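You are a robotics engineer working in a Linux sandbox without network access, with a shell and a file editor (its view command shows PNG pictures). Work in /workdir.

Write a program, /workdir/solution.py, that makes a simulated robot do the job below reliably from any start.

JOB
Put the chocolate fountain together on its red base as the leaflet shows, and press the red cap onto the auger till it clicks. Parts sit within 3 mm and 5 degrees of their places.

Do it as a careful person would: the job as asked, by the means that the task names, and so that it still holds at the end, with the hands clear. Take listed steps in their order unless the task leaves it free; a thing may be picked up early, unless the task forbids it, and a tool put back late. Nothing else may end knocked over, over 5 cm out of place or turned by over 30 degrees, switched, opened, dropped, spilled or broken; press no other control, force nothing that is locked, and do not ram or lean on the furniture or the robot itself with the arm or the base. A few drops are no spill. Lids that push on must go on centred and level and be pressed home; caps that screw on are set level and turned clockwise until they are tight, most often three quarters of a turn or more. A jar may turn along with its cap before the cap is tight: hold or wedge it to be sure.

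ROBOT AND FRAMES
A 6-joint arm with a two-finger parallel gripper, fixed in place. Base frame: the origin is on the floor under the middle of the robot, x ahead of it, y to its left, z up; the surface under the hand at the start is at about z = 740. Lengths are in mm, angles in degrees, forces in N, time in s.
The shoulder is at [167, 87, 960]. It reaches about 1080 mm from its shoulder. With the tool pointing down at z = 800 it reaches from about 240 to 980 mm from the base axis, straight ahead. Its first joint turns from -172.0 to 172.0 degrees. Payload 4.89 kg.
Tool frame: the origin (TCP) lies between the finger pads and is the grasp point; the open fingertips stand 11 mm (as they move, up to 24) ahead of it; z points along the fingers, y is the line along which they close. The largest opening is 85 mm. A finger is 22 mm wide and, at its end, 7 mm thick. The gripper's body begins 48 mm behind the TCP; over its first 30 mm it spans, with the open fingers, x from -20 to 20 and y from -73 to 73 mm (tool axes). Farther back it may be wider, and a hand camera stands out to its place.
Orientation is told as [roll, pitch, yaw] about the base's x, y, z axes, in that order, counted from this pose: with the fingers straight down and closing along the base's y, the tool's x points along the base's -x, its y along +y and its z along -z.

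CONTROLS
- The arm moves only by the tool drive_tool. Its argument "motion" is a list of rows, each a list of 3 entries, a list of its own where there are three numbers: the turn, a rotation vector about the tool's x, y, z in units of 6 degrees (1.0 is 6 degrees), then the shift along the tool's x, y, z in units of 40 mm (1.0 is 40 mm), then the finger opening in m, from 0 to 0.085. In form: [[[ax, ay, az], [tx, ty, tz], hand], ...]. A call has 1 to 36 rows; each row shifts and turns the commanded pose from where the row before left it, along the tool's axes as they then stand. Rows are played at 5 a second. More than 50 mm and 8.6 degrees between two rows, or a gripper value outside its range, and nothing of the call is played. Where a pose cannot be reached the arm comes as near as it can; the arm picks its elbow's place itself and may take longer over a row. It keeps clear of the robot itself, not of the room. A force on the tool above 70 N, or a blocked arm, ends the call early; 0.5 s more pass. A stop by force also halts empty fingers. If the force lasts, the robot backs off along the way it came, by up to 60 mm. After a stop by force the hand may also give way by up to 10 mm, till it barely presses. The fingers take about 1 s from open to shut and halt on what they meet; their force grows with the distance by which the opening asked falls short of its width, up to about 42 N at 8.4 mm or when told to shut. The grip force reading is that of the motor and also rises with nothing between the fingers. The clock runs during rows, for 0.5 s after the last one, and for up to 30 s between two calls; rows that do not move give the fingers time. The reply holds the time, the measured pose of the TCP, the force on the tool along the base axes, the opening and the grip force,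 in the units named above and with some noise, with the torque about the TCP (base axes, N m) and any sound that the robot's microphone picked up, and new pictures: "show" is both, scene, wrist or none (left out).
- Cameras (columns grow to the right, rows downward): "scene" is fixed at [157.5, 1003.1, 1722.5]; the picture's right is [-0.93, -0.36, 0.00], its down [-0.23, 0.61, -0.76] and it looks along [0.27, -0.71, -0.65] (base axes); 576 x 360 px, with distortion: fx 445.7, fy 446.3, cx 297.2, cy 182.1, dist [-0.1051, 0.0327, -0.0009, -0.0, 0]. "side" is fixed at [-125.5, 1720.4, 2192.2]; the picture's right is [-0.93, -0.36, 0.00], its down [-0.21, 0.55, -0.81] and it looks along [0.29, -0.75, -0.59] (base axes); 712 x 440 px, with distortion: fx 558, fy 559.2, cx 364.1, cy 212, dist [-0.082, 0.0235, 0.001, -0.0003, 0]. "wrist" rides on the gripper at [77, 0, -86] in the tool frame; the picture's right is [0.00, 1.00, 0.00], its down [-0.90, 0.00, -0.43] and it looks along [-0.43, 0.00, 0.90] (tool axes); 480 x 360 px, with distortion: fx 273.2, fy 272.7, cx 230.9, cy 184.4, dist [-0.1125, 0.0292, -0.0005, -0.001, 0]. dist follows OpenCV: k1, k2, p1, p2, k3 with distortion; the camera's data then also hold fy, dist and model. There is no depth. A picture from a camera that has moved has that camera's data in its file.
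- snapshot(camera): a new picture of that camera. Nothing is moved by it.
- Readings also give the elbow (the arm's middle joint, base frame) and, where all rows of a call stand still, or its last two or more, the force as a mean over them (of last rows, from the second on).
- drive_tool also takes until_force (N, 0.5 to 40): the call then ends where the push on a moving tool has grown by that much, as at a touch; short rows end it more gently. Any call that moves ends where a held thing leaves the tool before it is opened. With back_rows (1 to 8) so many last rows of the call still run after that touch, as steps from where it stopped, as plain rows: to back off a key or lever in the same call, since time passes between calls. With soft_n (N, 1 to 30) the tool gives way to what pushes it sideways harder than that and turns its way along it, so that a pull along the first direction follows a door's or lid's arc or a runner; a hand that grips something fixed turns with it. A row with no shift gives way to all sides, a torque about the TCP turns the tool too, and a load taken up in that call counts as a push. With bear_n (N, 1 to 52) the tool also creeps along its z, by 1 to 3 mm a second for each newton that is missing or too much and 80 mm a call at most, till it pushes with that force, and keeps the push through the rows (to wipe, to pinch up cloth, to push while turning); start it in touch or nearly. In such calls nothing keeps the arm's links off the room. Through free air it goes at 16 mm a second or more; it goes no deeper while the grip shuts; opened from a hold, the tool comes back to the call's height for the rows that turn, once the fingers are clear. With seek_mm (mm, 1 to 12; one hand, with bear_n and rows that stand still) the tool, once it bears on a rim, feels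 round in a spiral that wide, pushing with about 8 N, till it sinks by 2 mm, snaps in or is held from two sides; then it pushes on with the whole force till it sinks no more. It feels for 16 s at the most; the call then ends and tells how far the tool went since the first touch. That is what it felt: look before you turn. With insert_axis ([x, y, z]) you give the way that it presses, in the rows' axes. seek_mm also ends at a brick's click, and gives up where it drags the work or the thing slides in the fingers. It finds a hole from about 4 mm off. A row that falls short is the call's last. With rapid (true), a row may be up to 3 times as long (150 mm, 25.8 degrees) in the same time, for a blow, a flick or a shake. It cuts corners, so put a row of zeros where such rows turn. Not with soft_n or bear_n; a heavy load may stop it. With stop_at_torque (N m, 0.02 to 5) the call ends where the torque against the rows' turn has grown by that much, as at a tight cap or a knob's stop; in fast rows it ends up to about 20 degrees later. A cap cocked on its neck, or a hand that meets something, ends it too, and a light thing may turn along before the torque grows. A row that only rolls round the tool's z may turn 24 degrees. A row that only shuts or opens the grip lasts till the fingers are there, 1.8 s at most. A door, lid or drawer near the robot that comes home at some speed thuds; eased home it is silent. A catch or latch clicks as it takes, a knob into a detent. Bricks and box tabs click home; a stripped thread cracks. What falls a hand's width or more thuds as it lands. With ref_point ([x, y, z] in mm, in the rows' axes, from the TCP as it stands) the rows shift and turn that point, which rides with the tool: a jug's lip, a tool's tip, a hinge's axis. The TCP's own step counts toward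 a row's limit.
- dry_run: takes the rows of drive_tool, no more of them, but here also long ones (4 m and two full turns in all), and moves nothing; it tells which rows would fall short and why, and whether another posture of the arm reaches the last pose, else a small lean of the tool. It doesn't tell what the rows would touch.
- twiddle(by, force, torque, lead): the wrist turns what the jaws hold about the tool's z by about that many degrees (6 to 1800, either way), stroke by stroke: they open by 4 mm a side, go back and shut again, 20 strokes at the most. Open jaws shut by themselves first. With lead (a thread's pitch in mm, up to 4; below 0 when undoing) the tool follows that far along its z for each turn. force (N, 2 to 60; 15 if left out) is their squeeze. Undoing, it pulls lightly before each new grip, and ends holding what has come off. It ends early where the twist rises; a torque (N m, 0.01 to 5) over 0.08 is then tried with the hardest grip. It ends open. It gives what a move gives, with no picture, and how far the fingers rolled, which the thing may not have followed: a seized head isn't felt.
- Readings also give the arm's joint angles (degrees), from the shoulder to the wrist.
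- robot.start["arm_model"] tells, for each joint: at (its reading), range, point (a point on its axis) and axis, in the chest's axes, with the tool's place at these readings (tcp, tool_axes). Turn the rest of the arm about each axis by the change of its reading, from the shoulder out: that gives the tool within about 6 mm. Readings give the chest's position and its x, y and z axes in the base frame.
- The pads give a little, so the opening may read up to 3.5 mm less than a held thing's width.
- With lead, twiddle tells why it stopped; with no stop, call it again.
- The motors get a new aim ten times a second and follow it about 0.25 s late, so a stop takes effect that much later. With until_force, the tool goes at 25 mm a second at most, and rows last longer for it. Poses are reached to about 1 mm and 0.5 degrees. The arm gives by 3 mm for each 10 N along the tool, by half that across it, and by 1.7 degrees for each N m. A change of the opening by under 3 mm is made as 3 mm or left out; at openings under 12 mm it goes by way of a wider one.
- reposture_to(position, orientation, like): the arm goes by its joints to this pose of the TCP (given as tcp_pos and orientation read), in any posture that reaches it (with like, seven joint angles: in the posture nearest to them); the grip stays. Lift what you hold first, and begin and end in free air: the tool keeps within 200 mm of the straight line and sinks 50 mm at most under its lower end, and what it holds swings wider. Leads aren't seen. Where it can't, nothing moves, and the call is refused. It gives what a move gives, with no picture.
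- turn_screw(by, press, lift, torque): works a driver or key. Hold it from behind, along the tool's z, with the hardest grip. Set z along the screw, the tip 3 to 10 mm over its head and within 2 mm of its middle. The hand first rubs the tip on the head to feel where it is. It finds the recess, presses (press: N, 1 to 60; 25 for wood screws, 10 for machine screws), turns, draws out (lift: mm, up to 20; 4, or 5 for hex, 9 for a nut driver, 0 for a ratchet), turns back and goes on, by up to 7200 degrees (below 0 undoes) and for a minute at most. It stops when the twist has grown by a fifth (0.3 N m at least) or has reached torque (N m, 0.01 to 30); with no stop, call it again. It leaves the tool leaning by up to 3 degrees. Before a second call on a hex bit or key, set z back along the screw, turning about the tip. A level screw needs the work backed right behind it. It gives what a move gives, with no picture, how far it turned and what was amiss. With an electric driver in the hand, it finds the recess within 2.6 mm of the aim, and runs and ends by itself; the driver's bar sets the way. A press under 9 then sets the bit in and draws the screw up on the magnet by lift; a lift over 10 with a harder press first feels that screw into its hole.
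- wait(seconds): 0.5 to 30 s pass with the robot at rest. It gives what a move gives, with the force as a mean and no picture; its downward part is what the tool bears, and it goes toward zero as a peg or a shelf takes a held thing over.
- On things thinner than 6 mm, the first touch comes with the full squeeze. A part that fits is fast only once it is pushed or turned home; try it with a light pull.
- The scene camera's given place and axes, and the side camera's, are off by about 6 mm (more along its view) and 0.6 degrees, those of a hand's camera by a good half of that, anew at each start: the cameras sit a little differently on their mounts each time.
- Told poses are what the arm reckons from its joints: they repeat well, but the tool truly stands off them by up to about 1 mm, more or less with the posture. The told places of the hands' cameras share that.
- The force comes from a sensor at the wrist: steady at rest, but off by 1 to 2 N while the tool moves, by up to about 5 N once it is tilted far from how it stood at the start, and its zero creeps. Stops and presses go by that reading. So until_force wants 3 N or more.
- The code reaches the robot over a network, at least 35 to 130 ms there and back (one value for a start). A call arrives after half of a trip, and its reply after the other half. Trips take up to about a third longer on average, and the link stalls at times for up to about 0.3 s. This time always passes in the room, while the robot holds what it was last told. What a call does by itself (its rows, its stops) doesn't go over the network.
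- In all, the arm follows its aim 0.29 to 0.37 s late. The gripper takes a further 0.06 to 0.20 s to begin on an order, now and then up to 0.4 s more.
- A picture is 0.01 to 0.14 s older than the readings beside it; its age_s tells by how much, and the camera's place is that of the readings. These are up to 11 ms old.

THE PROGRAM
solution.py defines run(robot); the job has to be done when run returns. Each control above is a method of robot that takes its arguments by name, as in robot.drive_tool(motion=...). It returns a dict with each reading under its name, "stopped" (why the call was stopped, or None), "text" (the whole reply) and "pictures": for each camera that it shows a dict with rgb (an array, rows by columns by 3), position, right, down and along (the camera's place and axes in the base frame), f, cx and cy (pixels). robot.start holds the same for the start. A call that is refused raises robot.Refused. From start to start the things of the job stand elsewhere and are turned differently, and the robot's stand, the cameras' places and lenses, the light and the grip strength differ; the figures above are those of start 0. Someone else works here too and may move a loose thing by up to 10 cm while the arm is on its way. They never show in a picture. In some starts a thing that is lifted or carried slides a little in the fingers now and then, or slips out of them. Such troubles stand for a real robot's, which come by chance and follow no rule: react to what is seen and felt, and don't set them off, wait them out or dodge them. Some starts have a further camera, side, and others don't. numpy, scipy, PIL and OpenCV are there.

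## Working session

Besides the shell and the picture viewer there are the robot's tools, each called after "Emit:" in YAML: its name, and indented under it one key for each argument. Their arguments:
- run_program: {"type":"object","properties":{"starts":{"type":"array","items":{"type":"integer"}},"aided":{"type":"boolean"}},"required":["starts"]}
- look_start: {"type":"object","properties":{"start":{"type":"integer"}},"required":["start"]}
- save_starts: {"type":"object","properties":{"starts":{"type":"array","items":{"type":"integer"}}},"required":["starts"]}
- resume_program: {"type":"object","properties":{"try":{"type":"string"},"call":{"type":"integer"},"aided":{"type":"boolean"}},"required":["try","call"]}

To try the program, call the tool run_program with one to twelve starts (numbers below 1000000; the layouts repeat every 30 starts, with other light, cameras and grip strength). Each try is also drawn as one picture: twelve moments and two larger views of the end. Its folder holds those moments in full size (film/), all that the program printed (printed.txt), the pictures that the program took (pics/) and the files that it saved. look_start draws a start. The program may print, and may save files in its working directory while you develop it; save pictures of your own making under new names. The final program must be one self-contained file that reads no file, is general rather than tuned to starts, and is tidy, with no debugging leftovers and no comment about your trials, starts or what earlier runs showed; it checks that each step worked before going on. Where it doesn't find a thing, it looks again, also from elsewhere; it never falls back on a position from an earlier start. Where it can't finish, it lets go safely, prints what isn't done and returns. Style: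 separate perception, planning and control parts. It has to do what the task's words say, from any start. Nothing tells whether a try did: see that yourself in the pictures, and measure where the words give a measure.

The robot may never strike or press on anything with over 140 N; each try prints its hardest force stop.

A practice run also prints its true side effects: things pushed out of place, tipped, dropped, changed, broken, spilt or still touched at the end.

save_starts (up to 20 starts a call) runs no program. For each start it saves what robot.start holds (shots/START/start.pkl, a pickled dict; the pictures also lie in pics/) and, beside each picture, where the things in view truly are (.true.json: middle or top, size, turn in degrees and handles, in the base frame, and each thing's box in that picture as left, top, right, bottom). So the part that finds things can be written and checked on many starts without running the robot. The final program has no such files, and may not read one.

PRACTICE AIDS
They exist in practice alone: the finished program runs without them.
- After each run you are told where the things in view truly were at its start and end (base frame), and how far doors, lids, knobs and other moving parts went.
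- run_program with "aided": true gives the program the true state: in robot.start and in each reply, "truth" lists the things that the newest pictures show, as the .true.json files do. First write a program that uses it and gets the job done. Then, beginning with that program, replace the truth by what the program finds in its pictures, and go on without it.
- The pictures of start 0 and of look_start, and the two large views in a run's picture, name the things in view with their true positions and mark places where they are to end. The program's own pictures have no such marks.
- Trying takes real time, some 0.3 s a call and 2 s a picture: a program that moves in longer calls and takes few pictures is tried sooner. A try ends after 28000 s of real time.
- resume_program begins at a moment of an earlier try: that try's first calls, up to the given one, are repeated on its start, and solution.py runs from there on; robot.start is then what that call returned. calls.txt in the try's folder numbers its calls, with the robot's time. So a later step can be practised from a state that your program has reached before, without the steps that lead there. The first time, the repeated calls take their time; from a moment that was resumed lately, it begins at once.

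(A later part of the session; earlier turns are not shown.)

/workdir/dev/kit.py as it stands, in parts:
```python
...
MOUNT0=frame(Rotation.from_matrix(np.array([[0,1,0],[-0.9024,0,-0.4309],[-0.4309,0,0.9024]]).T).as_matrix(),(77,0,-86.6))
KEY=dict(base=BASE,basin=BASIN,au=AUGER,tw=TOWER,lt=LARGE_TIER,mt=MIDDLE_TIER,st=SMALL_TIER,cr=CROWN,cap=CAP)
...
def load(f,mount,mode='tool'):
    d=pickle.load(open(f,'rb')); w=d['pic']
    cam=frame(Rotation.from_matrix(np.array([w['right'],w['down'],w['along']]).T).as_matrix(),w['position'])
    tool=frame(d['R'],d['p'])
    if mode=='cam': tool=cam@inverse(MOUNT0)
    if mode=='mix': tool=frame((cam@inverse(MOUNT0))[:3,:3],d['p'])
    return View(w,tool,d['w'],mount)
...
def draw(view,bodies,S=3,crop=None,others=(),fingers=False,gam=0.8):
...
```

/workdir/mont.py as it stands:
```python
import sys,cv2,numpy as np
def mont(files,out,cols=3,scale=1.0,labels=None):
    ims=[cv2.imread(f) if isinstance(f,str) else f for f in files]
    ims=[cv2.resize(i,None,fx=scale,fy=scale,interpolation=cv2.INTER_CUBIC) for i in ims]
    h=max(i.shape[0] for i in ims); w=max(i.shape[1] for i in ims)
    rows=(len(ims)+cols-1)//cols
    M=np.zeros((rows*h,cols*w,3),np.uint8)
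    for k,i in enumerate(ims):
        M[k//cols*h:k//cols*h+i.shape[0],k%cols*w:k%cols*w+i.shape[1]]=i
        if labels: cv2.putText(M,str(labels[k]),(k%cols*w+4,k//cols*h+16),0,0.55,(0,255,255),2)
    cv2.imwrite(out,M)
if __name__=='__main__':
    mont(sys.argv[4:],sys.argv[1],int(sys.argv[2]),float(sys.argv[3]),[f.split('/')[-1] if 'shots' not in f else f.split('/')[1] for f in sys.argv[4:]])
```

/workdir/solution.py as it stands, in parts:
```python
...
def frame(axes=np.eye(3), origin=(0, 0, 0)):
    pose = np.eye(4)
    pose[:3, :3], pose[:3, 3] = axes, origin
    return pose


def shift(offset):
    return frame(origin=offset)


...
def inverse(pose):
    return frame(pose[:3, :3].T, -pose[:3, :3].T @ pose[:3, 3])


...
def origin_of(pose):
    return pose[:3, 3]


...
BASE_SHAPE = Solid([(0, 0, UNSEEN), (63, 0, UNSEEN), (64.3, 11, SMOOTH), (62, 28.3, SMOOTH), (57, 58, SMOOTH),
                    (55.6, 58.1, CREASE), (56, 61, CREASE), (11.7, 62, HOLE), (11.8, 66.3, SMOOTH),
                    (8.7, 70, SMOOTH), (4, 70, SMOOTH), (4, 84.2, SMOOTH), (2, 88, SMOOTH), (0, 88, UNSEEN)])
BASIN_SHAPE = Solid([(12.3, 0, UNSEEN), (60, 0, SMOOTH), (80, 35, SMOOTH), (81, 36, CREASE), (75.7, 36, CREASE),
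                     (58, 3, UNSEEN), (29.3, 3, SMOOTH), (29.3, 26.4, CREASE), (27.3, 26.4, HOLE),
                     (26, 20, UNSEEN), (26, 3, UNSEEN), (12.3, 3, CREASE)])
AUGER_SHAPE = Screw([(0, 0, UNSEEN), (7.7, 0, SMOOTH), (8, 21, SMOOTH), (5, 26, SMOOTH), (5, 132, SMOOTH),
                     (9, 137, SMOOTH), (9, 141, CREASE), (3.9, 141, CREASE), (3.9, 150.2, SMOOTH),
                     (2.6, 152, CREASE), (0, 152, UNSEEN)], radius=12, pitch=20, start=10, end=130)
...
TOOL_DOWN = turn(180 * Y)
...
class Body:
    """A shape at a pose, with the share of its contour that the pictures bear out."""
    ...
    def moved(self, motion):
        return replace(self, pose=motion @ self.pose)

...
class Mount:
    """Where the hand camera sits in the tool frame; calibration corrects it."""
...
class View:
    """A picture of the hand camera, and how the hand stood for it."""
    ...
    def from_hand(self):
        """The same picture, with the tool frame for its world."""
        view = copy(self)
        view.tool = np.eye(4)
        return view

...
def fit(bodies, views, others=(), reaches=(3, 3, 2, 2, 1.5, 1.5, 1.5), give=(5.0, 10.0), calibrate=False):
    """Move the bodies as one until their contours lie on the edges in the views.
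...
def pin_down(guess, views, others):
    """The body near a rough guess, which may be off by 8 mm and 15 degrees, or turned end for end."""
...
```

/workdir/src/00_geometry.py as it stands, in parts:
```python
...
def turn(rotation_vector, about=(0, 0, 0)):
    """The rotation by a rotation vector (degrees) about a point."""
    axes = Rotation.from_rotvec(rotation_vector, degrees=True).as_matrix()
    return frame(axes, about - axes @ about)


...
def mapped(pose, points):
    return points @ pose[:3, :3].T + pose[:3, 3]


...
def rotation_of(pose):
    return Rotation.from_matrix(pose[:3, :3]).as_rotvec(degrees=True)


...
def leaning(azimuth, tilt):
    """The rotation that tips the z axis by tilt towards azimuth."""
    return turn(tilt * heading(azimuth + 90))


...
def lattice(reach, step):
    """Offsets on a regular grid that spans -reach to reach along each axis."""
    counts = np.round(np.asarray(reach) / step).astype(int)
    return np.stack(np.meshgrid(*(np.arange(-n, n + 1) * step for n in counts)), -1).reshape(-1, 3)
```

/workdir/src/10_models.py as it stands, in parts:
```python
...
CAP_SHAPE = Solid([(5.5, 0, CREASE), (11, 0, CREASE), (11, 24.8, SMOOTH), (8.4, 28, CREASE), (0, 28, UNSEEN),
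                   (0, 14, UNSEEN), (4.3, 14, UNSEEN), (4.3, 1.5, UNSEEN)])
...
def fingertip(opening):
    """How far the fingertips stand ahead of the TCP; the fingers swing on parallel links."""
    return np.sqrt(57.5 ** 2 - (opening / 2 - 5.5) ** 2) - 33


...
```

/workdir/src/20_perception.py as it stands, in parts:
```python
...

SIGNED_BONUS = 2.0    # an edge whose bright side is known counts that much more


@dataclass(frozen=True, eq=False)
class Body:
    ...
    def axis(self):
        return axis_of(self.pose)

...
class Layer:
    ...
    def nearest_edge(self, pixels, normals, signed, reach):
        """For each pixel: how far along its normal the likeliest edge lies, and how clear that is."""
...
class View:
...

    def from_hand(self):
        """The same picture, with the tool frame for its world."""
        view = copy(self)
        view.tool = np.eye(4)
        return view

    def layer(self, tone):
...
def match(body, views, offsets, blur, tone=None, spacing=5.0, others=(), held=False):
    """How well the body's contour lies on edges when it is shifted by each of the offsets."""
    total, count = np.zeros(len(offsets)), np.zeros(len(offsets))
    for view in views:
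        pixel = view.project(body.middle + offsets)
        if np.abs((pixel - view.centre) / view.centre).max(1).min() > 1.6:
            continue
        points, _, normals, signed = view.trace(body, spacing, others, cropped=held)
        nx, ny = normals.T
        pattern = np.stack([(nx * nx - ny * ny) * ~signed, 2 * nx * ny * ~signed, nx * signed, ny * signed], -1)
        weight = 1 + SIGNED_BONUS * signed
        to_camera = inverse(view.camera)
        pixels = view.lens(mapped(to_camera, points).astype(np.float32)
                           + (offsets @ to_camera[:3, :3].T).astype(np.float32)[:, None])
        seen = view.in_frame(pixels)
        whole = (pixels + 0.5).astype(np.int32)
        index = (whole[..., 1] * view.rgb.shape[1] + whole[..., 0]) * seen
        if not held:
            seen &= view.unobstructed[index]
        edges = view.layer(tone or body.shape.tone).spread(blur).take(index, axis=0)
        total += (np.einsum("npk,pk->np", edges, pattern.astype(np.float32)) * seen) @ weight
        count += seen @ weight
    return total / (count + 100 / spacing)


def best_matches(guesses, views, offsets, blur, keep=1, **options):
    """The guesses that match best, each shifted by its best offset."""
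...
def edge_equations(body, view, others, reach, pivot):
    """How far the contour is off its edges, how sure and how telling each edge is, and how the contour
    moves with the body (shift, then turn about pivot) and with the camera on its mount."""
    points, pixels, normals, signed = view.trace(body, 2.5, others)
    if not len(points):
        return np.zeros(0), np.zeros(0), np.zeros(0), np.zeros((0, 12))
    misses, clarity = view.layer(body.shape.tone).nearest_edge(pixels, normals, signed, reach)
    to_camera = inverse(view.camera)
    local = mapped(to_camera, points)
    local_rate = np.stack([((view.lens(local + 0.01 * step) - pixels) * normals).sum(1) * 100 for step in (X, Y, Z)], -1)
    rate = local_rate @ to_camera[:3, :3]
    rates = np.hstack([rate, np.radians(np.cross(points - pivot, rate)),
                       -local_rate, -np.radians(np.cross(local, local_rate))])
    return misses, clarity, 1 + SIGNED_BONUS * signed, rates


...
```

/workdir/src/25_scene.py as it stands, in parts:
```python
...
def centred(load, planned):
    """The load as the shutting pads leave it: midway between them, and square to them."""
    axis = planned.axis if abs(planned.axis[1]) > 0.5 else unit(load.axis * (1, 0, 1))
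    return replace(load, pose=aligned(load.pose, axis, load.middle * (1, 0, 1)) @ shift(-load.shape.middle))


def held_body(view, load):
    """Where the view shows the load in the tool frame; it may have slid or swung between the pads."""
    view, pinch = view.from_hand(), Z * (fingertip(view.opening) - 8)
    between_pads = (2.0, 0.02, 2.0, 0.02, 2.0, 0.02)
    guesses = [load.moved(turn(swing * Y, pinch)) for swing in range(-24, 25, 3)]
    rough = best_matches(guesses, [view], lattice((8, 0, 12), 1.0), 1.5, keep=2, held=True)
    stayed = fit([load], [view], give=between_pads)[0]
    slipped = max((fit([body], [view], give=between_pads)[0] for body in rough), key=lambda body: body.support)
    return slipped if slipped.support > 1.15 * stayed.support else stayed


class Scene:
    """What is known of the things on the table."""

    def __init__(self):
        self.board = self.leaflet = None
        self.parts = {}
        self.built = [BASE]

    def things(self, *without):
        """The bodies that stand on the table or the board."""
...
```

```bash
cd /workdir; d=$(ls -d runs/* | tail -1); grep -v '^   #' $d/log.txt | cut -c1-200
```

```text
search base (array([663.26,  32.2 , 791.55]), np.float64(0.54))
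search basin (array([631.89, 255.61, 763.1 ]), np.float64(0.62))
search large tier (array([ 652.3 , -318.29,  764.  ]), np.float64(0.5))
search middle tier (array([ 564.81, -124.43,  761.25]), np.float64(0.49))
search small tier (array([ 779.3 , -272.96,  764.01]), np.float64(0.48))
search crown (array([ 752.01, -174.29,  758.08]), np.float64(0.47))
search auger (array([807.4 , 153.74, 824.26]), np.float64(0.48))
search cap (array([792.56,  -5.44, 759.41]), np.float64(0.35))
search tower (array([809.89, 233.8 , 818.39]), np.float64(0.41))
calibrated [ 78.81  -0.58 -89.09] [659.39  33.16 793.46] 0.17 [0.76 0.75 0.78 0.82 0.72 0.75]
search basin (array([625.29, 255.88, 766.45]), np.float64(0.61))
search large tier (array([ 648.68, -317.54,  765.81]), np.float64(0.43))
search middle tier (array([ 562.51, -123.4 ,  764.18]), np.float64(0.52))
search small tier (array([ 777.1 , -271.33,  765.62]), np.float64(0.38))
search crown (array([ 749.94, -171.78,  760.06]), np.float64(0.47))
search auger (array([802.44, 155.04, 824.71]), np.float64(0.43))
search cap (array([789.07,  -3.42, 760.31]), np.float64(0.42))
search tower (array([804.  , 234.71, 820.6 ]), np.float64(0.35))
inspect basin [627.36 256.31 767.41] [-0.  0.  1.] [0.83 0.82] moved [2.06 0.43 0.95]
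pre-grasp 0.65 [-0.    0.2  -0.03] slant [ 0.  0. -1.] 0.24
load 0.29 [-0.78  0.    0.55] 0.69
load 0.29 [-0.09  0.    0.24] 0.04
hover False (np.float64(0.2610318247314204), array([0.3 , 0.59, 0.02])) 0.86
gap -0.88
inspect basin [658.76  33.69 829.  ] [-0.01  0.01  1.  ] [0.73 0.73] moved [-0.57  0.45 -0.46]
misfit basin [ 0.41 -0.46  0.62] (np.float64(0.4920896649331145), array([-0.31,  0.13, -0.  ]))
inspect auger [803.2  153.88 825.2 ] [0.   0.01 1.  ] [0.53 0.58] moved [ 0.76 -1.16  0.49]
pre-grasp 0.56 [-0.03  0.16  0.37] slant [ 0.  0. -1.] 0.43
load 0.27 [-0.2   0.    0.64] 0.03
load 0.29 [ 2.5  0.  -1.4] 0.56
hover True (np.float64(0.8503160902376903), array([-0.2 ,  0.47,  0.32])) 0.2
gap 3.74
gap 3.44
load 0.34 [ 0.92  0.   -0.78] 0.82
gap 3.24
load 0.36 [ 0.07  0.   -1.1 ] 0.17
hover True (np.float64(0.836650755977663), array([ 0.08, -0.22, -0.1 ])) 0.2
gap 4.3
gap 4.09
load 0.36 [ 0.7   0.   -0.51] 0.72
gap 3.41
load 0.33 [ 0.66  0.   -1.53] 0.24
hover True (np.float64(0.8031791898685013), array([0.03, 0.03, 0.07])) 0.2
gap 4.54
gap 4.24
load 0.37 [ 0.87  0.   -0.37] 1.59
gap 3.8
SETBACK the auger does not go on
Traceback (most recent call last):
  File "solution.py", line 1339, in install
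    self.put_on()
    ~~~~~~~~~~~^^
  File "solution.py", line 1303, in put_on
    raise Setback(f"the {part.name} does not go on")
<run_path>.Setback: the auger does not go on

During handling of the above exception, another exception occurred:

Traceback (most recent call last):
  File "solution.py", line 1424, in run
    try: _run(Spy(robot))
         ~~~~^^^^^^^^^^^^
  File "solution.py", line 1396, in run
    Job(robot).run()
    ~~~~~~~~~~~~~~^^
  File "solution.py", line 1391, in run
    self.install(part)
    ~~~~~~~~~~~~^^^^^^
  File "solution.py", line 1344, in install
    self.recover()
    ~~~~~~~~~~~~^^
  File "solution.py", line 1366, in recover
    raise RuntimeError("still holding")
RuntimeError: still holding

cpu 60.57
```

```bash
cd /workdir && wc -l src/*.py; ls -l --time-style=full-iso runs/010_start7/ | cut -c30- | head -50; grep '^   #' runs/010_start7/log.txt | cut -c1-170 | sed -n '30,62p'; uptime
```

```text
   90 src/00_geometry.py
  234 src/10_models.py
  256 src/20_perception.py
  152 src/25_scene.py
  243 src/30_planning.py
   72 src/40_control.py
  349 src/50_job.py
 1396 total

318 1970-01-01 00:00:00.000000000 +0000 calls.txt
096 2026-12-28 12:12:22.426385477 +0000 film
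191 1970-01-01 00:00:00.000000000 +0000 film.png
307 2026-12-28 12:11:16.561174997 +0000 log.txt
852 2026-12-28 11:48:14.535559486 +0000 p001.pkl
852 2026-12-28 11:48:25.380058302 +0000 p002.pkl
115 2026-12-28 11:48:38.062999494 +0000 p003.pkl
852 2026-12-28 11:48:51.672097928 +0000 p004.pkl
115 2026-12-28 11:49:01.693371845 +0000 p005.pkl
115 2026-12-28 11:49:11.782624232 +0000 p006.pkl
982 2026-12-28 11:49:24.140838171 +0000 p007.pkl
115 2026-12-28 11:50:50.631568304 +0000 p008.pkl
115 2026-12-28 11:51:04.334331569 +0000 p009.pkl
115 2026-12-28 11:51:15.546698685 +0000 p010.pkl
115 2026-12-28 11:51:31.663319652 +0000 p011.pkl
115 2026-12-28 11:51:43.483817837 +0000 p012.pkl
115 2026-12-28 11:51:56.488802189 +0000 p013.pkl
115 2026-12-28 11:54:21.517850842 +0000 p014.pkl
985 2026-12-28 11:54:34.901482284 +0000 p015.pkl
115 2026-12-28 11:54:51.091079194 +0000 p016.pkl
115 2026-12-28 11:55:36.264185114 +0000 p019.pkl
115 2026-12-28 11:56:19.182854262 +0000 p021.pkl
115 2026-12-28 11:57:11.250347045 +0000 p026.pkl
115 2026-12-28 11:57:23.030716600 +0000 p027.pkl
115 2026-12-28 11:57:34.138641915 +0000 p028.pkl
115 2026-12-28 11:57:45.525626679 +0000 p029.pkl
115 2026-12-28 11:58:00.355678856 +0000 p030.pkl
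115 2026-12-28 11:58:40.618000254 +0000 p033.pkl
115 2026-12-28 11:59:11.215960620 +0000 p035.pkl
115 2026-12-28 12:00:01.364062368 +0000 p039.pkl
115 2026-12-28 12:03:33.330654878 +0000 p044.pkl
115 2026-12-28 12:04:22.032970873 +0000 p048.pkl
115 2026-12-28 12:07:32.461648518 +0000 p053.pkl
115 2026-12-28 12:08:18.882302931 +0000 p057.pkl
096 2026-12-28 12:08:18.873825735 +0000 pics
401 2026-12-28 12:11:16.560582046 +0000 printed.txt
788 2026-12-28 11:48:00.835270316 +0000 solution.py
   #30 155.4 11  [804.8, 154.5, 940.1] [-0.4, 0.1, 7.1] F [-0.3, 0.3, 0.6] w 37.4  
   #31 159.0 14 {'until_force': 5.0} [804.3, 154.1, 885.5] [-0.4, 0.1, 7.1] F [-0.3, 0.1, 0.8] w 37.4  
   #32 160.9 3  [804.2, 154.1, 885.5] [-0.3, 0.1, 7.1] F [0.0, 0.2, 0.9] w 23.4  
   #33 162.3 3  [804.2, 154.1, 885.5] [-0.3, 0.1, 7.1] F [-0.1, 0.3, 1.1] w 23.4  
   #34 164.0 4  [804.4, 154.4, 925.8] [-0.4, 0.1, 7.1] F [-0.4, 0.0, -0.5] w 23.4  
   #35 167.7 14  [659.0, 34.3, 987.5] [-0.4, -0.4, -12.8] F [0.1, 0.1, 0.4] w 23.4  
   #36 168.9 1  [662.5, 34.1, 986.6] [-0.2, 0.3, -12.8] F [-0.3, -0.4, -0.1] w 23.4  
   #37 171.4 10 {'until_force': 5.0} [662.1, 33.7, 958.7] [-0.2, 0.0, -12.8] F [-0.5, -0.7, 1.9] w 23.4 stopped in row 10: the force on the tool changed by as much as was
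   #38 172.7 4 {'until_force': 10.0} [662.1, 33.6, 958.4] [-0.1, 0.0, -12.8] F [-0.2, -0.4, 2.9] w 23.4 stopped in row 3: the force on the tool changed by as much as was 
   #39 174.0 3  [662.1, 33.5, 958.5] [-0.1, 0.0, -12.8] F [-0.4, -0.1, 2.4] w 23.4  
   #40 191.5 4 {'bear_n': 9, 'seek_mm': 4, 'insert_axis': [-0.004832957907947865, 1.2956601926948266e-05, 0.9999883211067945]} [661.6, 32.3, 957.3] [0.4, -0.3, -13.2] F [
   #41 192.7 2  [662.3, 32.6, 960.3] [0.1, 0.1, -12.7] F [0.9, 2.2, -0.8] w 23.4  
   #42 193.9 4 {'until_force': 5.0} [662.1, 32.4, 957.4] [-0.1, 0.1, -12.7] F [0.6, 0.8, 1.4] w 23.4 stopped in row 4: the force on the tool changed by as much as was ask
   #43 195.3 3  [661.4, 33.1, 985.9] [-0.6, 0.1, -12.8] F [-0.4, -0.4, -0.1] w 23.4  
   #44 197.6 8  [661.8, 33.3, 985.6] [-0.2, -0.5, -12.8] F [-0.1, 0.1, -0.3] w 23.4  
   #45 198.8 1  [661.7, 33.2, 984.5] [-0.2, -0.5, -12.8] F [0.3, 0.1, 0.1] w 23.4  
   #46 201.2 10 {'until_force': 5.0} [662.3, 32.7, 957.3] [-0.2, -0.5, -12.8] F [0.0, -0.1, 0.8] w 23.4 stopped in row 9: the force on the tool changed by as much as was 
   #47 202.4 4 {'until_force': 10.0} [662.3, 32.6, 957.1] [-0.1, -0.6, -12.8] F [-0.5, 0.3, 1.6] w 23.4 stopped in row 3: the force on the tool changed by as much as was 
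   #48 203.8 3  [662.3, 32.6, 957.2] [-0.2, -0.6, -12.8] F [-0.5, 0.0, 1.3] w 23.4  
   #49 221.5 4 {'bear_n': 9, 'seek_mm': 4, 'insert_axis': [0.006465177084342801, 1.5588994794500797e-05, 0.9999791004027282]} [663.3, 32.1, 956.0] [0.0, 0.1, -12.7] F [-3
   #50 222.7 2  [663.4, 32.0, 957.5] [-0.1, 0.1, -13.2] F [-2.3, -0.9, -0.5] w 23.4  
   #51 223.9 3 {'until_force': 5.0} [663.9, 32.2, 955.9] [0.0, -0.4, -13.1] F [0.4, 0.0, 1.9] w 23.4 stopped in row 3: the force on the tool changed by as much as was ask
   #52 225.2 3  [662.0, 33.4, 984.4] [0.1, -0.2, -13.1] F [-0.5, -0.2, -0.1] w 23.4  
   #53 227.6 8  [662.2, 33.2, 983.4] [-0.1, -0.9, -13.1] F [0.4, -0.1, -0.2] w 23.4  
   #54 228.8 1  [662.9, 33.6, 982.0] [-0.1, -1.9, -13.5] F [-0.4, -0.7, 0.0] w 23.4  
   #55 231.3 10 {'until_force': 5.0} [662.4, 33.2, 955.7] [-0.1, -2.0, -13.5] F [0.2, -1.0, 0.6] w 23.4 stopped in row 10: the force on the tool changed by as much as was
   #56 232.5 4 {'until_force': 10.0} [662.6, 33.0, 955.4] [-0.1, -2.0, -13.5] F [0.6, -0.3, 1.5] w 23.4 stopped in row 3: the force on the tool changed by as much as was 
   #57 233.8 3  [662.6, 33.0, 955.6] [-0.1, -2.0, -13.5] F [0.5, -0.6, 0.9] w 23.4  
   #58 251.3 4 {'bear_n': 9, 'seek_mm': 4, 'insert_axis': [0.030811155962455008, -0.00013200837686516473, 0.9995252149105815]} [662.9, 32.7, 954.3] [0.4, -1.7, -14.3] F [
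   #59 252.4 2  [661.9, 31.9, 956.3] [0.4, -1.9, -13.7] F [-0.3, 2.0, -0.4] w 23.4  
   #60 253.7 4 {'until_force': 5.0} [662.5, 31.6, 954.6] [0.4, -2.0, -13.7] F [0.2, 0.4, 2.0] w 23.4 stopped in row 4: the force on the tool changed by as much as was ask
   #61 255.0 3  [663.6, 33.7, 981.8] [-0.4, -1.8, -13.2] F [0.2, -0.4, -0.7] w 23.4  
 12:12:50 up  2:34,  0 users,  load average: 0.00, 0.00, 0.00
```

```bash
cd /workdir && for d in runs/008_start*; do echo $d $(stat -c %y $d/solution.py | cut -c12-19) $(stat -c %y $d/fing30.pkl | cut -c12-19); done; ls -l --time-style=full-iso runs/009_start7/*.p* | cut -c30- | awk '{print $3,$5}' | cut -c1-8,19- | tr '\n' ' '; cat >> dev/kit.py <<'E'
def rload(d,n,mount):
    r=pickle.load(open(f'/workdir/runs/{d}/p{n:03d}.pkl','rb'))
    tool=frame(Rotation.from_euler('xyz',r['orientation'],degrees=True).as_matrix(),r['tcp_pos'])@TOOL_DOWN
    v=View(r['pictures']['wrist'],tool,r['grip_width'],mount); v.truth={t['name']:t for t in r.get('truth') or ()}
    return v
def mount_of(d,o):
    v=pickle.load(open(f'/workdir/runs/{d}/p001.pkl','rb')); return Mount(frame(MOUNT0[:3,:3],o))
E
cat > /tmp/a.py <<'E'
exec(open('/workdir/dev/kit.py').read())
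d='010_start7'; m=Mount(MOUNT0.copy()); V=[rload(d,n,m) for n in range(8,14)]
b=fit([Body(BASE_SHAPE,shift((659,33,749)))],V,reaches=(8,8,6,4,4,3,2,2,1.5,1.5),calibrate=True)[0]; print(origin_of(m.pose))
V=[rload(d,n,m) for n in (28,29,30)]; a=pin_down(Body(AUGER_SHAPE,shift((803,154,749))),V,[])
g=rload(d,33,m); load=a.moved(inverse(g.tool)); print(load.middle,load.axis)
ims=[draw(rload(d,n,m).from_hand(),[load],4)[700:,500:1400] for n in (33,35)]
a=Body(BASIN_SHAPE,shift((627.3,256.3,749.4))); g=rload(d,19,m); load=a.moved(inverse(g.tool))
ims+=[draw(rload(d,n,m).from_hand(),[load],2) for n in (19,21)]
mont(ims,'v/a.png',2)
E
time python /tmp/a.py
```

```text
runs/008_start10 10:37:28 10:47:34
runs/008_start14 10:36:55 10:46:43
runs/008_start2 10:37:25 10:47:22
runs/008_start23 10:36:56 10:46:26
runs/008_start28 10:37:25 10:47:35
runs/008_start3 10:36:54 10:46:28
runs/008_start4 10:37:28 10:46:43
runs/008_start7 10:36:53 10:46:05
00:00:00 runs/009_start7/film.png 11:31:53 runs/009_start7/p002.pkl 11:32:15 runs/009_start7/p003.pkl 11:32:52 runs/009_start7/p005.pkl 11:33:46 runs/009_start7/p008.pkl 11:35:09 runs/009_start7/p011.pkl 11:36:22 runs/009_start7/p013.pkl 11:37:06 runs/009_start7/p015.pkl 11:37:18 runs/009_start7/p016.pkl 11:37:57 runs/009_start7/p018.pkl 11:42:54 runs/009_start7/p047.pkl 11:43:06 runs/009_start7/p048.pkl 11:14:03 runs/009_start7/solution.py [ 78.81  -0.53 -89.09]
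[ 0.89  0.42 59.81] [-0.  0. -1.]
real	0m0.935s
user	0m0.987s
sys	0m0.100s
```

View /workdir/v/a.png

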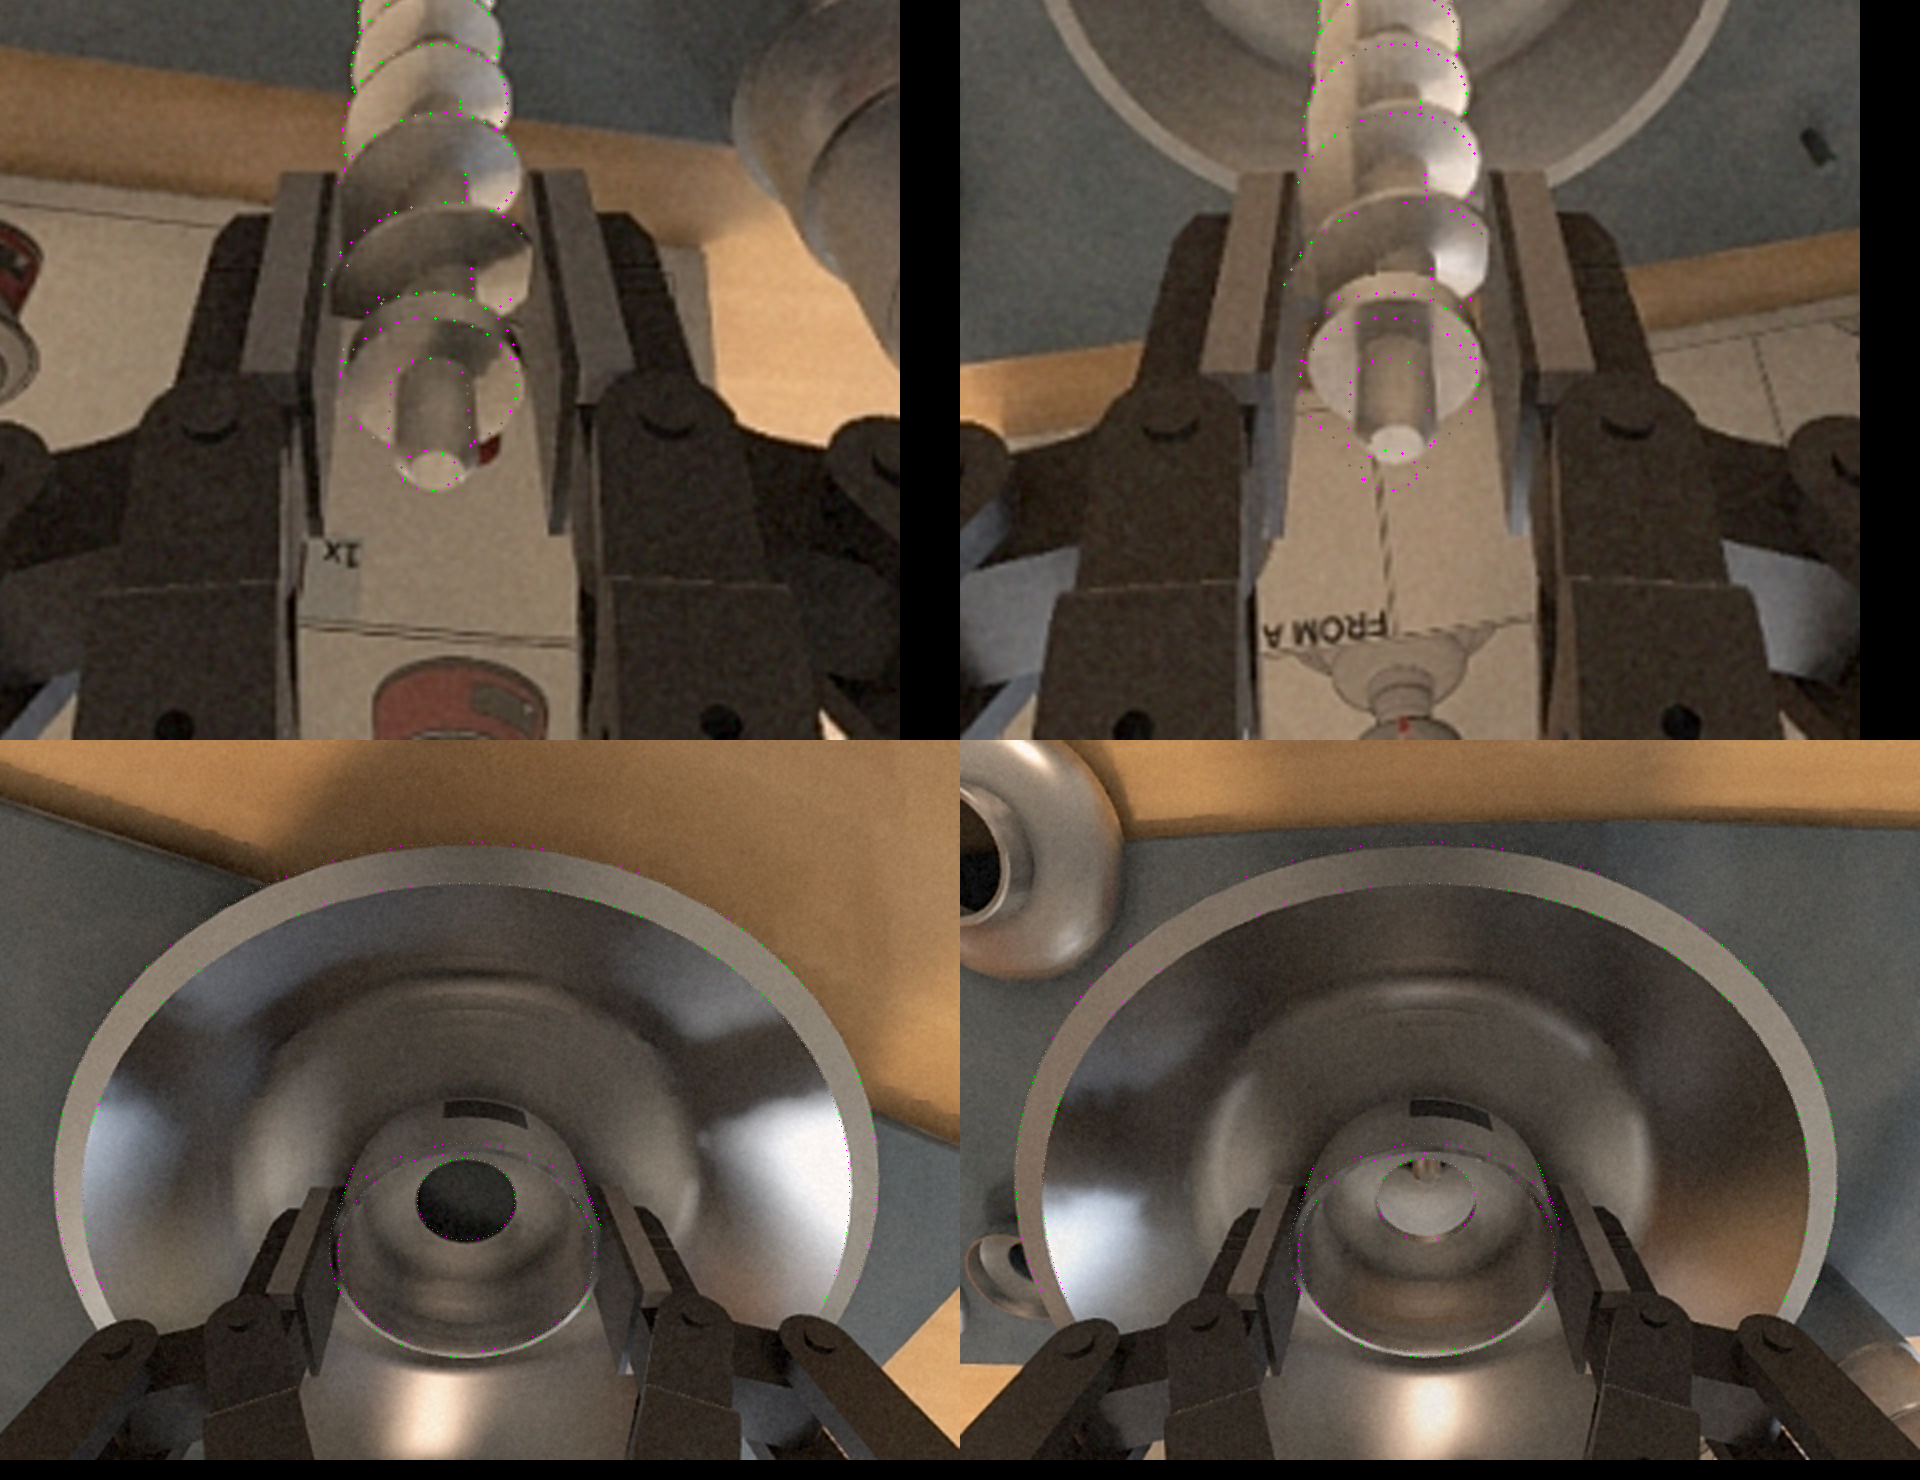

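```bash
cd /workdir
python - <<'E'
s=open('src/20_perception.py').read()
s=s.replace('''    def from_hand(self):
        """The same picture, with the tool frame for its world."""
        view = copy(self)
        view.tool = np.eye(4)
        return view
''','''    def seen_from(self, tool):
        """The same picture in a world where the tool stood at that pose."""
        view = copy(self)
        view.tool = tool
        return view
''')
s=s.replace('''    misses, clarity = view.layer(body.shape.tone).nearest_edge(pixels, normals, signed, reach)
    to_camera = inverse(view.camera)
    local = mapped(to_camera, points)
''','''    to_camera = inverse(view.camera)
    local = mapped(to_camera, points)
    slack = max(NEAR / np.median(local[:, 2]), 1)
    misses, clarity = view.layer(body.shape.tone).nearest_edge(pixels, normals, signed, round(2 * reach * slack) / 2)
''').replace("return misses, clarity, 1 + SIGNED_BONUS * signed, rates","return misses / slack, clarity, 1 + SIGNED_BONUS * signed, rates / slack")
s=s.replace("counts that much more\n","counts that much more\nNEAR = 190.0          # closer than this, a model's own errors outgrow a pixel\n")
open('src/20_perception.py','w').write(s)
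s=open('src/25_scene.py').read()
a=s.index('def held_body'); b=s.index('class Scene')
s=s[:a]+'''def held_body(view, load):
    """Where the view shows the load in the tool frame.

    It has most likely slid along its own axis, if at all; a swing between the pads has to fit clearly better.
    """
    upright = turn(-np.degrees(np.arctan2(load.axis[0], load.axis[2])) * Y)
    views, load = [view.seen_from(upright)], load.moved(upright)
    pinch = mapped(upright, Z * (fingertip(view.opening) - 8))
    slid = best_matches([load], views, lattice((0, 0.5, 20), 0.5) - 10 * Z, 2.0, held=True)
    slid = fit(slid, views, give=(0.01, 0.3, 1.0, 0.1, 0.01, 0.01))[0]
    guesses = [load.moved(turn(swing * Y, pinch)) for swing in np.arange(-30, 31, 2.5)]
    swung = best_matches(guesses, views, lattice((9, 0, 15), 1.5) - 5 * Z, 3.0, keep=3, held=True)
    swung = max((fit([body], views, reaches=(5, 4, 3, 2, 2, 1.5, 1.5), give=(2, 0.3, 2, 0.1, 2, 0.1))[0]
                 for body in [*swung, slid]), key=lambda body: body.support)
    DBG[:] = slid.moved(inverse(upright)), swung.moved(inverse(upright))
    return (swung if swung.support > 1.15 * slid.support else slid).moved(inverse(upright))
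DBG = []


'''+s[b:]
open('src/25_scene.py','w').write(s)
E
cat > dev/t_held.py <<'E'
exec(open('/workdir/dev/kit.py').read())
d='010_start7'; m=Mount(MOUNT0.copy()); V=[rload(d,n,m) for n in range(8,14)]
b=fit([Body(BASE_SHAPE,shift((659,33,749)))],V,reaches=(8,8,6,4,4,3,2,2,1.5,1.5),calibrate=True)[0]
def rep(n,v,load):
    t0=time.time();held_body(v,load); print(n,' | '.join('%.2f %s %.1f'%(h.support,h.middle-load.middle,rotation_of(h.pose@inverse(load.pose))[1]) for h in DBG),'%.1fs'%(time.time()-t0))
V=[rload(d,n,m) for n in (28,29,30)]; a=pin_down(Body(AUGER_SHAPE,shift((803,154,749))),V,[])
load=a.moved(inverse(rload(d,33,m).tool))
for n in (33,35,39,44,48,57): rep(n,rload(d,n,m),load)
for k,c in dict(basin=(626.94,256.24),au=(803,154),tw=(805.5,233.5),lt=(648.8,-316.05),mt=(561,-122.4),st=(774.7,-271.15),cr=(747.5,-172.2)).items():
    V=[load_(f'runs/007_start7/{k}_pre.pkl',m)]+[load_(f'runs/008_start7/{k}{i}.pkl',m) for i in (0,1)]
    a=pin_down(Body(KEY[k].shape,shift((*c,749))),V,[]); g=load_(f'runs/007_start7/{k}_grip.pkl',m); load=a.moved(inverse(g.tool)); load=centred(load,load)
    for n in ('grip','lift','hover','in'): rep(k+' '+n,load_(f'runs/007_start7/{k}_{n}.pkl',m),load)
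d='009_start7'; a=pin_down(Body(CAP_SHAPE,shift((788,-4,760))@leaning(-119.5,90)@shift(-14*Z)),[rload(d,n,m) for n in (2,3,5)],[]); print(a.middle,a.support)
load=a.moved(inverse(rload(d,8,m).tool)); load=centred(load,load)
for n in (8,11,13): rep(n,rload(d,n,m),load); rep('flipped',rload(d,n,m),load.moved(turn(180*Y,load.middle)))
E
echo 'load_=load' >> dev/kit.py; python dev/t_held.py
```

```text
33 0.65 [-0.    0.5  -0.12] -0.0 | 0.65 [ 0.1   0.48 -0.24] -0.0 0.3s
35 0.63 [0.01 0.47 3.25] 0.0 | 0.66 [0.2  0.41 3.26] 0.2 0.2s
39 0.44 [0.01 0.58 2.35] 0.0 | 0.65 [1.01 0.43 2.75] 1.2 0.2s
44 0.47 [0.01 0.58 1.52] 0.0 | 0.64 [0.98 0.41 1.77] 1.0 0.2s
48 0.42 [0.   0.59 0.74] 0.0 | 0.64 [1.69 0.43 1.23] 1.8 0.3s
57 0.34 [-0.01  0.6  -1.93] 0.0 | 0.60 [2.91 0.33 0.04] 4.0 0.2s
basin grip 0.61 [-0.    1.01  0.25] 0.0 | 0.66 [-0.2   1.07  0.25] 0.0 0.4s
basin lift 0.62 [-0.    0.95  0.24] -0.0 | 0.66 [-0.23  1.03  0.26] 0.1 0.4s
basin hover 0.63 [0.01 0.95 4.05] 0.0 | 0.66 [-0.17  1.03  4.05] 0.0 0.5s
basin in 0.66 [0.01 0.95 4.03] -0.0 | 0.68 [-0.15  1.03  4.02] -0.0 0.4s
au grip 0.61 [-0.    0.73 -0.57] 0.0 | 0.66 [ 0.16  0.75 -0.72] 0.1 0.3s
au lift 0.60 [-0.    0.79 -0.63] 0.0 | 0.64 [ 0.17  0.77 -0.61] 0.2 0.3s
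au hover 0.60 [-0.    0.76 -0.68] 0.0 | 0.63 [ 0.2   0.75 -0.66] 0.2 0.3s
au in 0.55 [-0.01  0.8  -1.1 ] 0.0 | 0.64 [ 0.42  0.78 -1.05] 0.5 0.2s
tw grip 0.55 [0.   0.83 0.17] -0.0 | 0.61 [ 0.26  0.87 -0.59] -0.4 0.3s
tw lift 0.60 [0.   0.75 0.17] -0.0 | 0.67 [ 0.23  0.82 -0.61] -0.4 0.3s
tw hover 0.61 [0.   0.82 0.16] -0.0 | 0.65 [ 0.13  0.85 -0.38] -0.3 0.3s
tw in 0.57 [ 0.    0.76 -0.13] -0.0 | 0.63 [ 0.5   0.78 -0.94] -0.2 0.3s
lt grip 0.71 [ 0.    0.96 -0.3 ] -0.0 | 0.72 [ 0.01  0.97 -0.32] -0.1 0.3s
lt lift 0.73 [ 0.    1.   -0.33] -0.0 | 0.74 [ 0.18  0.99 -0.55] -0.2 0.3s
lt hover 0.74 [ 0.    1.   -0.31] -0.0 | 0.75 [ 0.17  0.99 -0.51] -0.0 0.4s
lt in 0.48 [ 0.01  1.03 -0.43] -0.0 | 0.50 [ 0.19  1.06 -0.83] -0.3 0.3s
mt grip 0.75 [0.   0.97 0.29] -0.0 | 0.76 [0.21 1.01 0.06] -0.2 0.3s
mt lift 0.67 [0.   0.95 0.24] -0.0 | 0.72 [ 0.36  1.   -0.2 ] -0.4 0.3s
mt hover 0.70 [0.   0.97 0.22] -0.0 | 0.73 [ 0.31  0.97 -0.13] -0.4 0.3s
mt in 0.34 [-0.    0.96  0.6 ] -0.0 | 0.37 [ 0.21  1.01 -0.49] -1.2 0.3s
st grip 0.68 [ 0.01  0.99 -0.29] 0.0 | 0.69 [ 0.02  1.03 -0.24] 0.4 0.3s
st lift 0.67 [ 0.01  0.92 -0.3 ] 0.0 | 0.68 [ 0.2   0.97 -0.53] 0.2 0.3s
st hover 0.68 [ 0.01  0.97 -0.34] 0.0 | 0.70 [ 0.25  0.99 -0.55] 0.4 0.3s
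st in 0.38 [ 0.01  1.02 -0.38] 0.0 | 0.39 [ 0.39  1.01 -1.22] -0.3 0.3s
cr grip 0.54 [-0.    0.86  0.23] 0.0 | 0.64 [-0.68  0.98  0.6 ] 1.0 0.2s
cr lift 0.47 [-0.01  0.74  0.38] 0.0 | 0.51 [-0.37  0.84  0.52] 0.9 0.2s
cr hover 0.49 [-0.01  0.83  0.43] 0.0 | 0.57 [-0.27  0.95  0.45] 1.0 0.2s
cr in 0.53 [-0.01  0.79  0.43] 0.0 | 0.58 [-0.24  0.92  0.45] 1.0 0.2s
[786.8   -3.17 761.14] 0.5727780921157989
8 0.45 [ 0.67  0.62 -0.  ] -0.0 | 0.47 [ 1.05  0.72 -0.47] -0.0 0.1s
flipped 0.25 [-2.16  0.58  0.01] -0.0 | 0.28 [ 8.46  0.02 -9.7 ] -30.1 0.1s
11 0.56 [ 0.63  0.66 -0.  ] 0.0 | 0.54 [ 0.99  0.81 -0.4 ] 0.6 0.1s
flipped 0.26 [-2.03  0.57  0.01] -0.0 | 0.41 [19.59  0.02  6.69] -23.0 0.1s
13 0.45 [ 0.63  0.62 -0.  ] 0.0 | 0.44 [ 0.91  0.77 -0.28] 0.6 0.1s
flipped 0.21 [-1.5   0.51  0.  ] -0.0 | 0.28 [-0.51  0.    5.95] -30.4 0.1s
```

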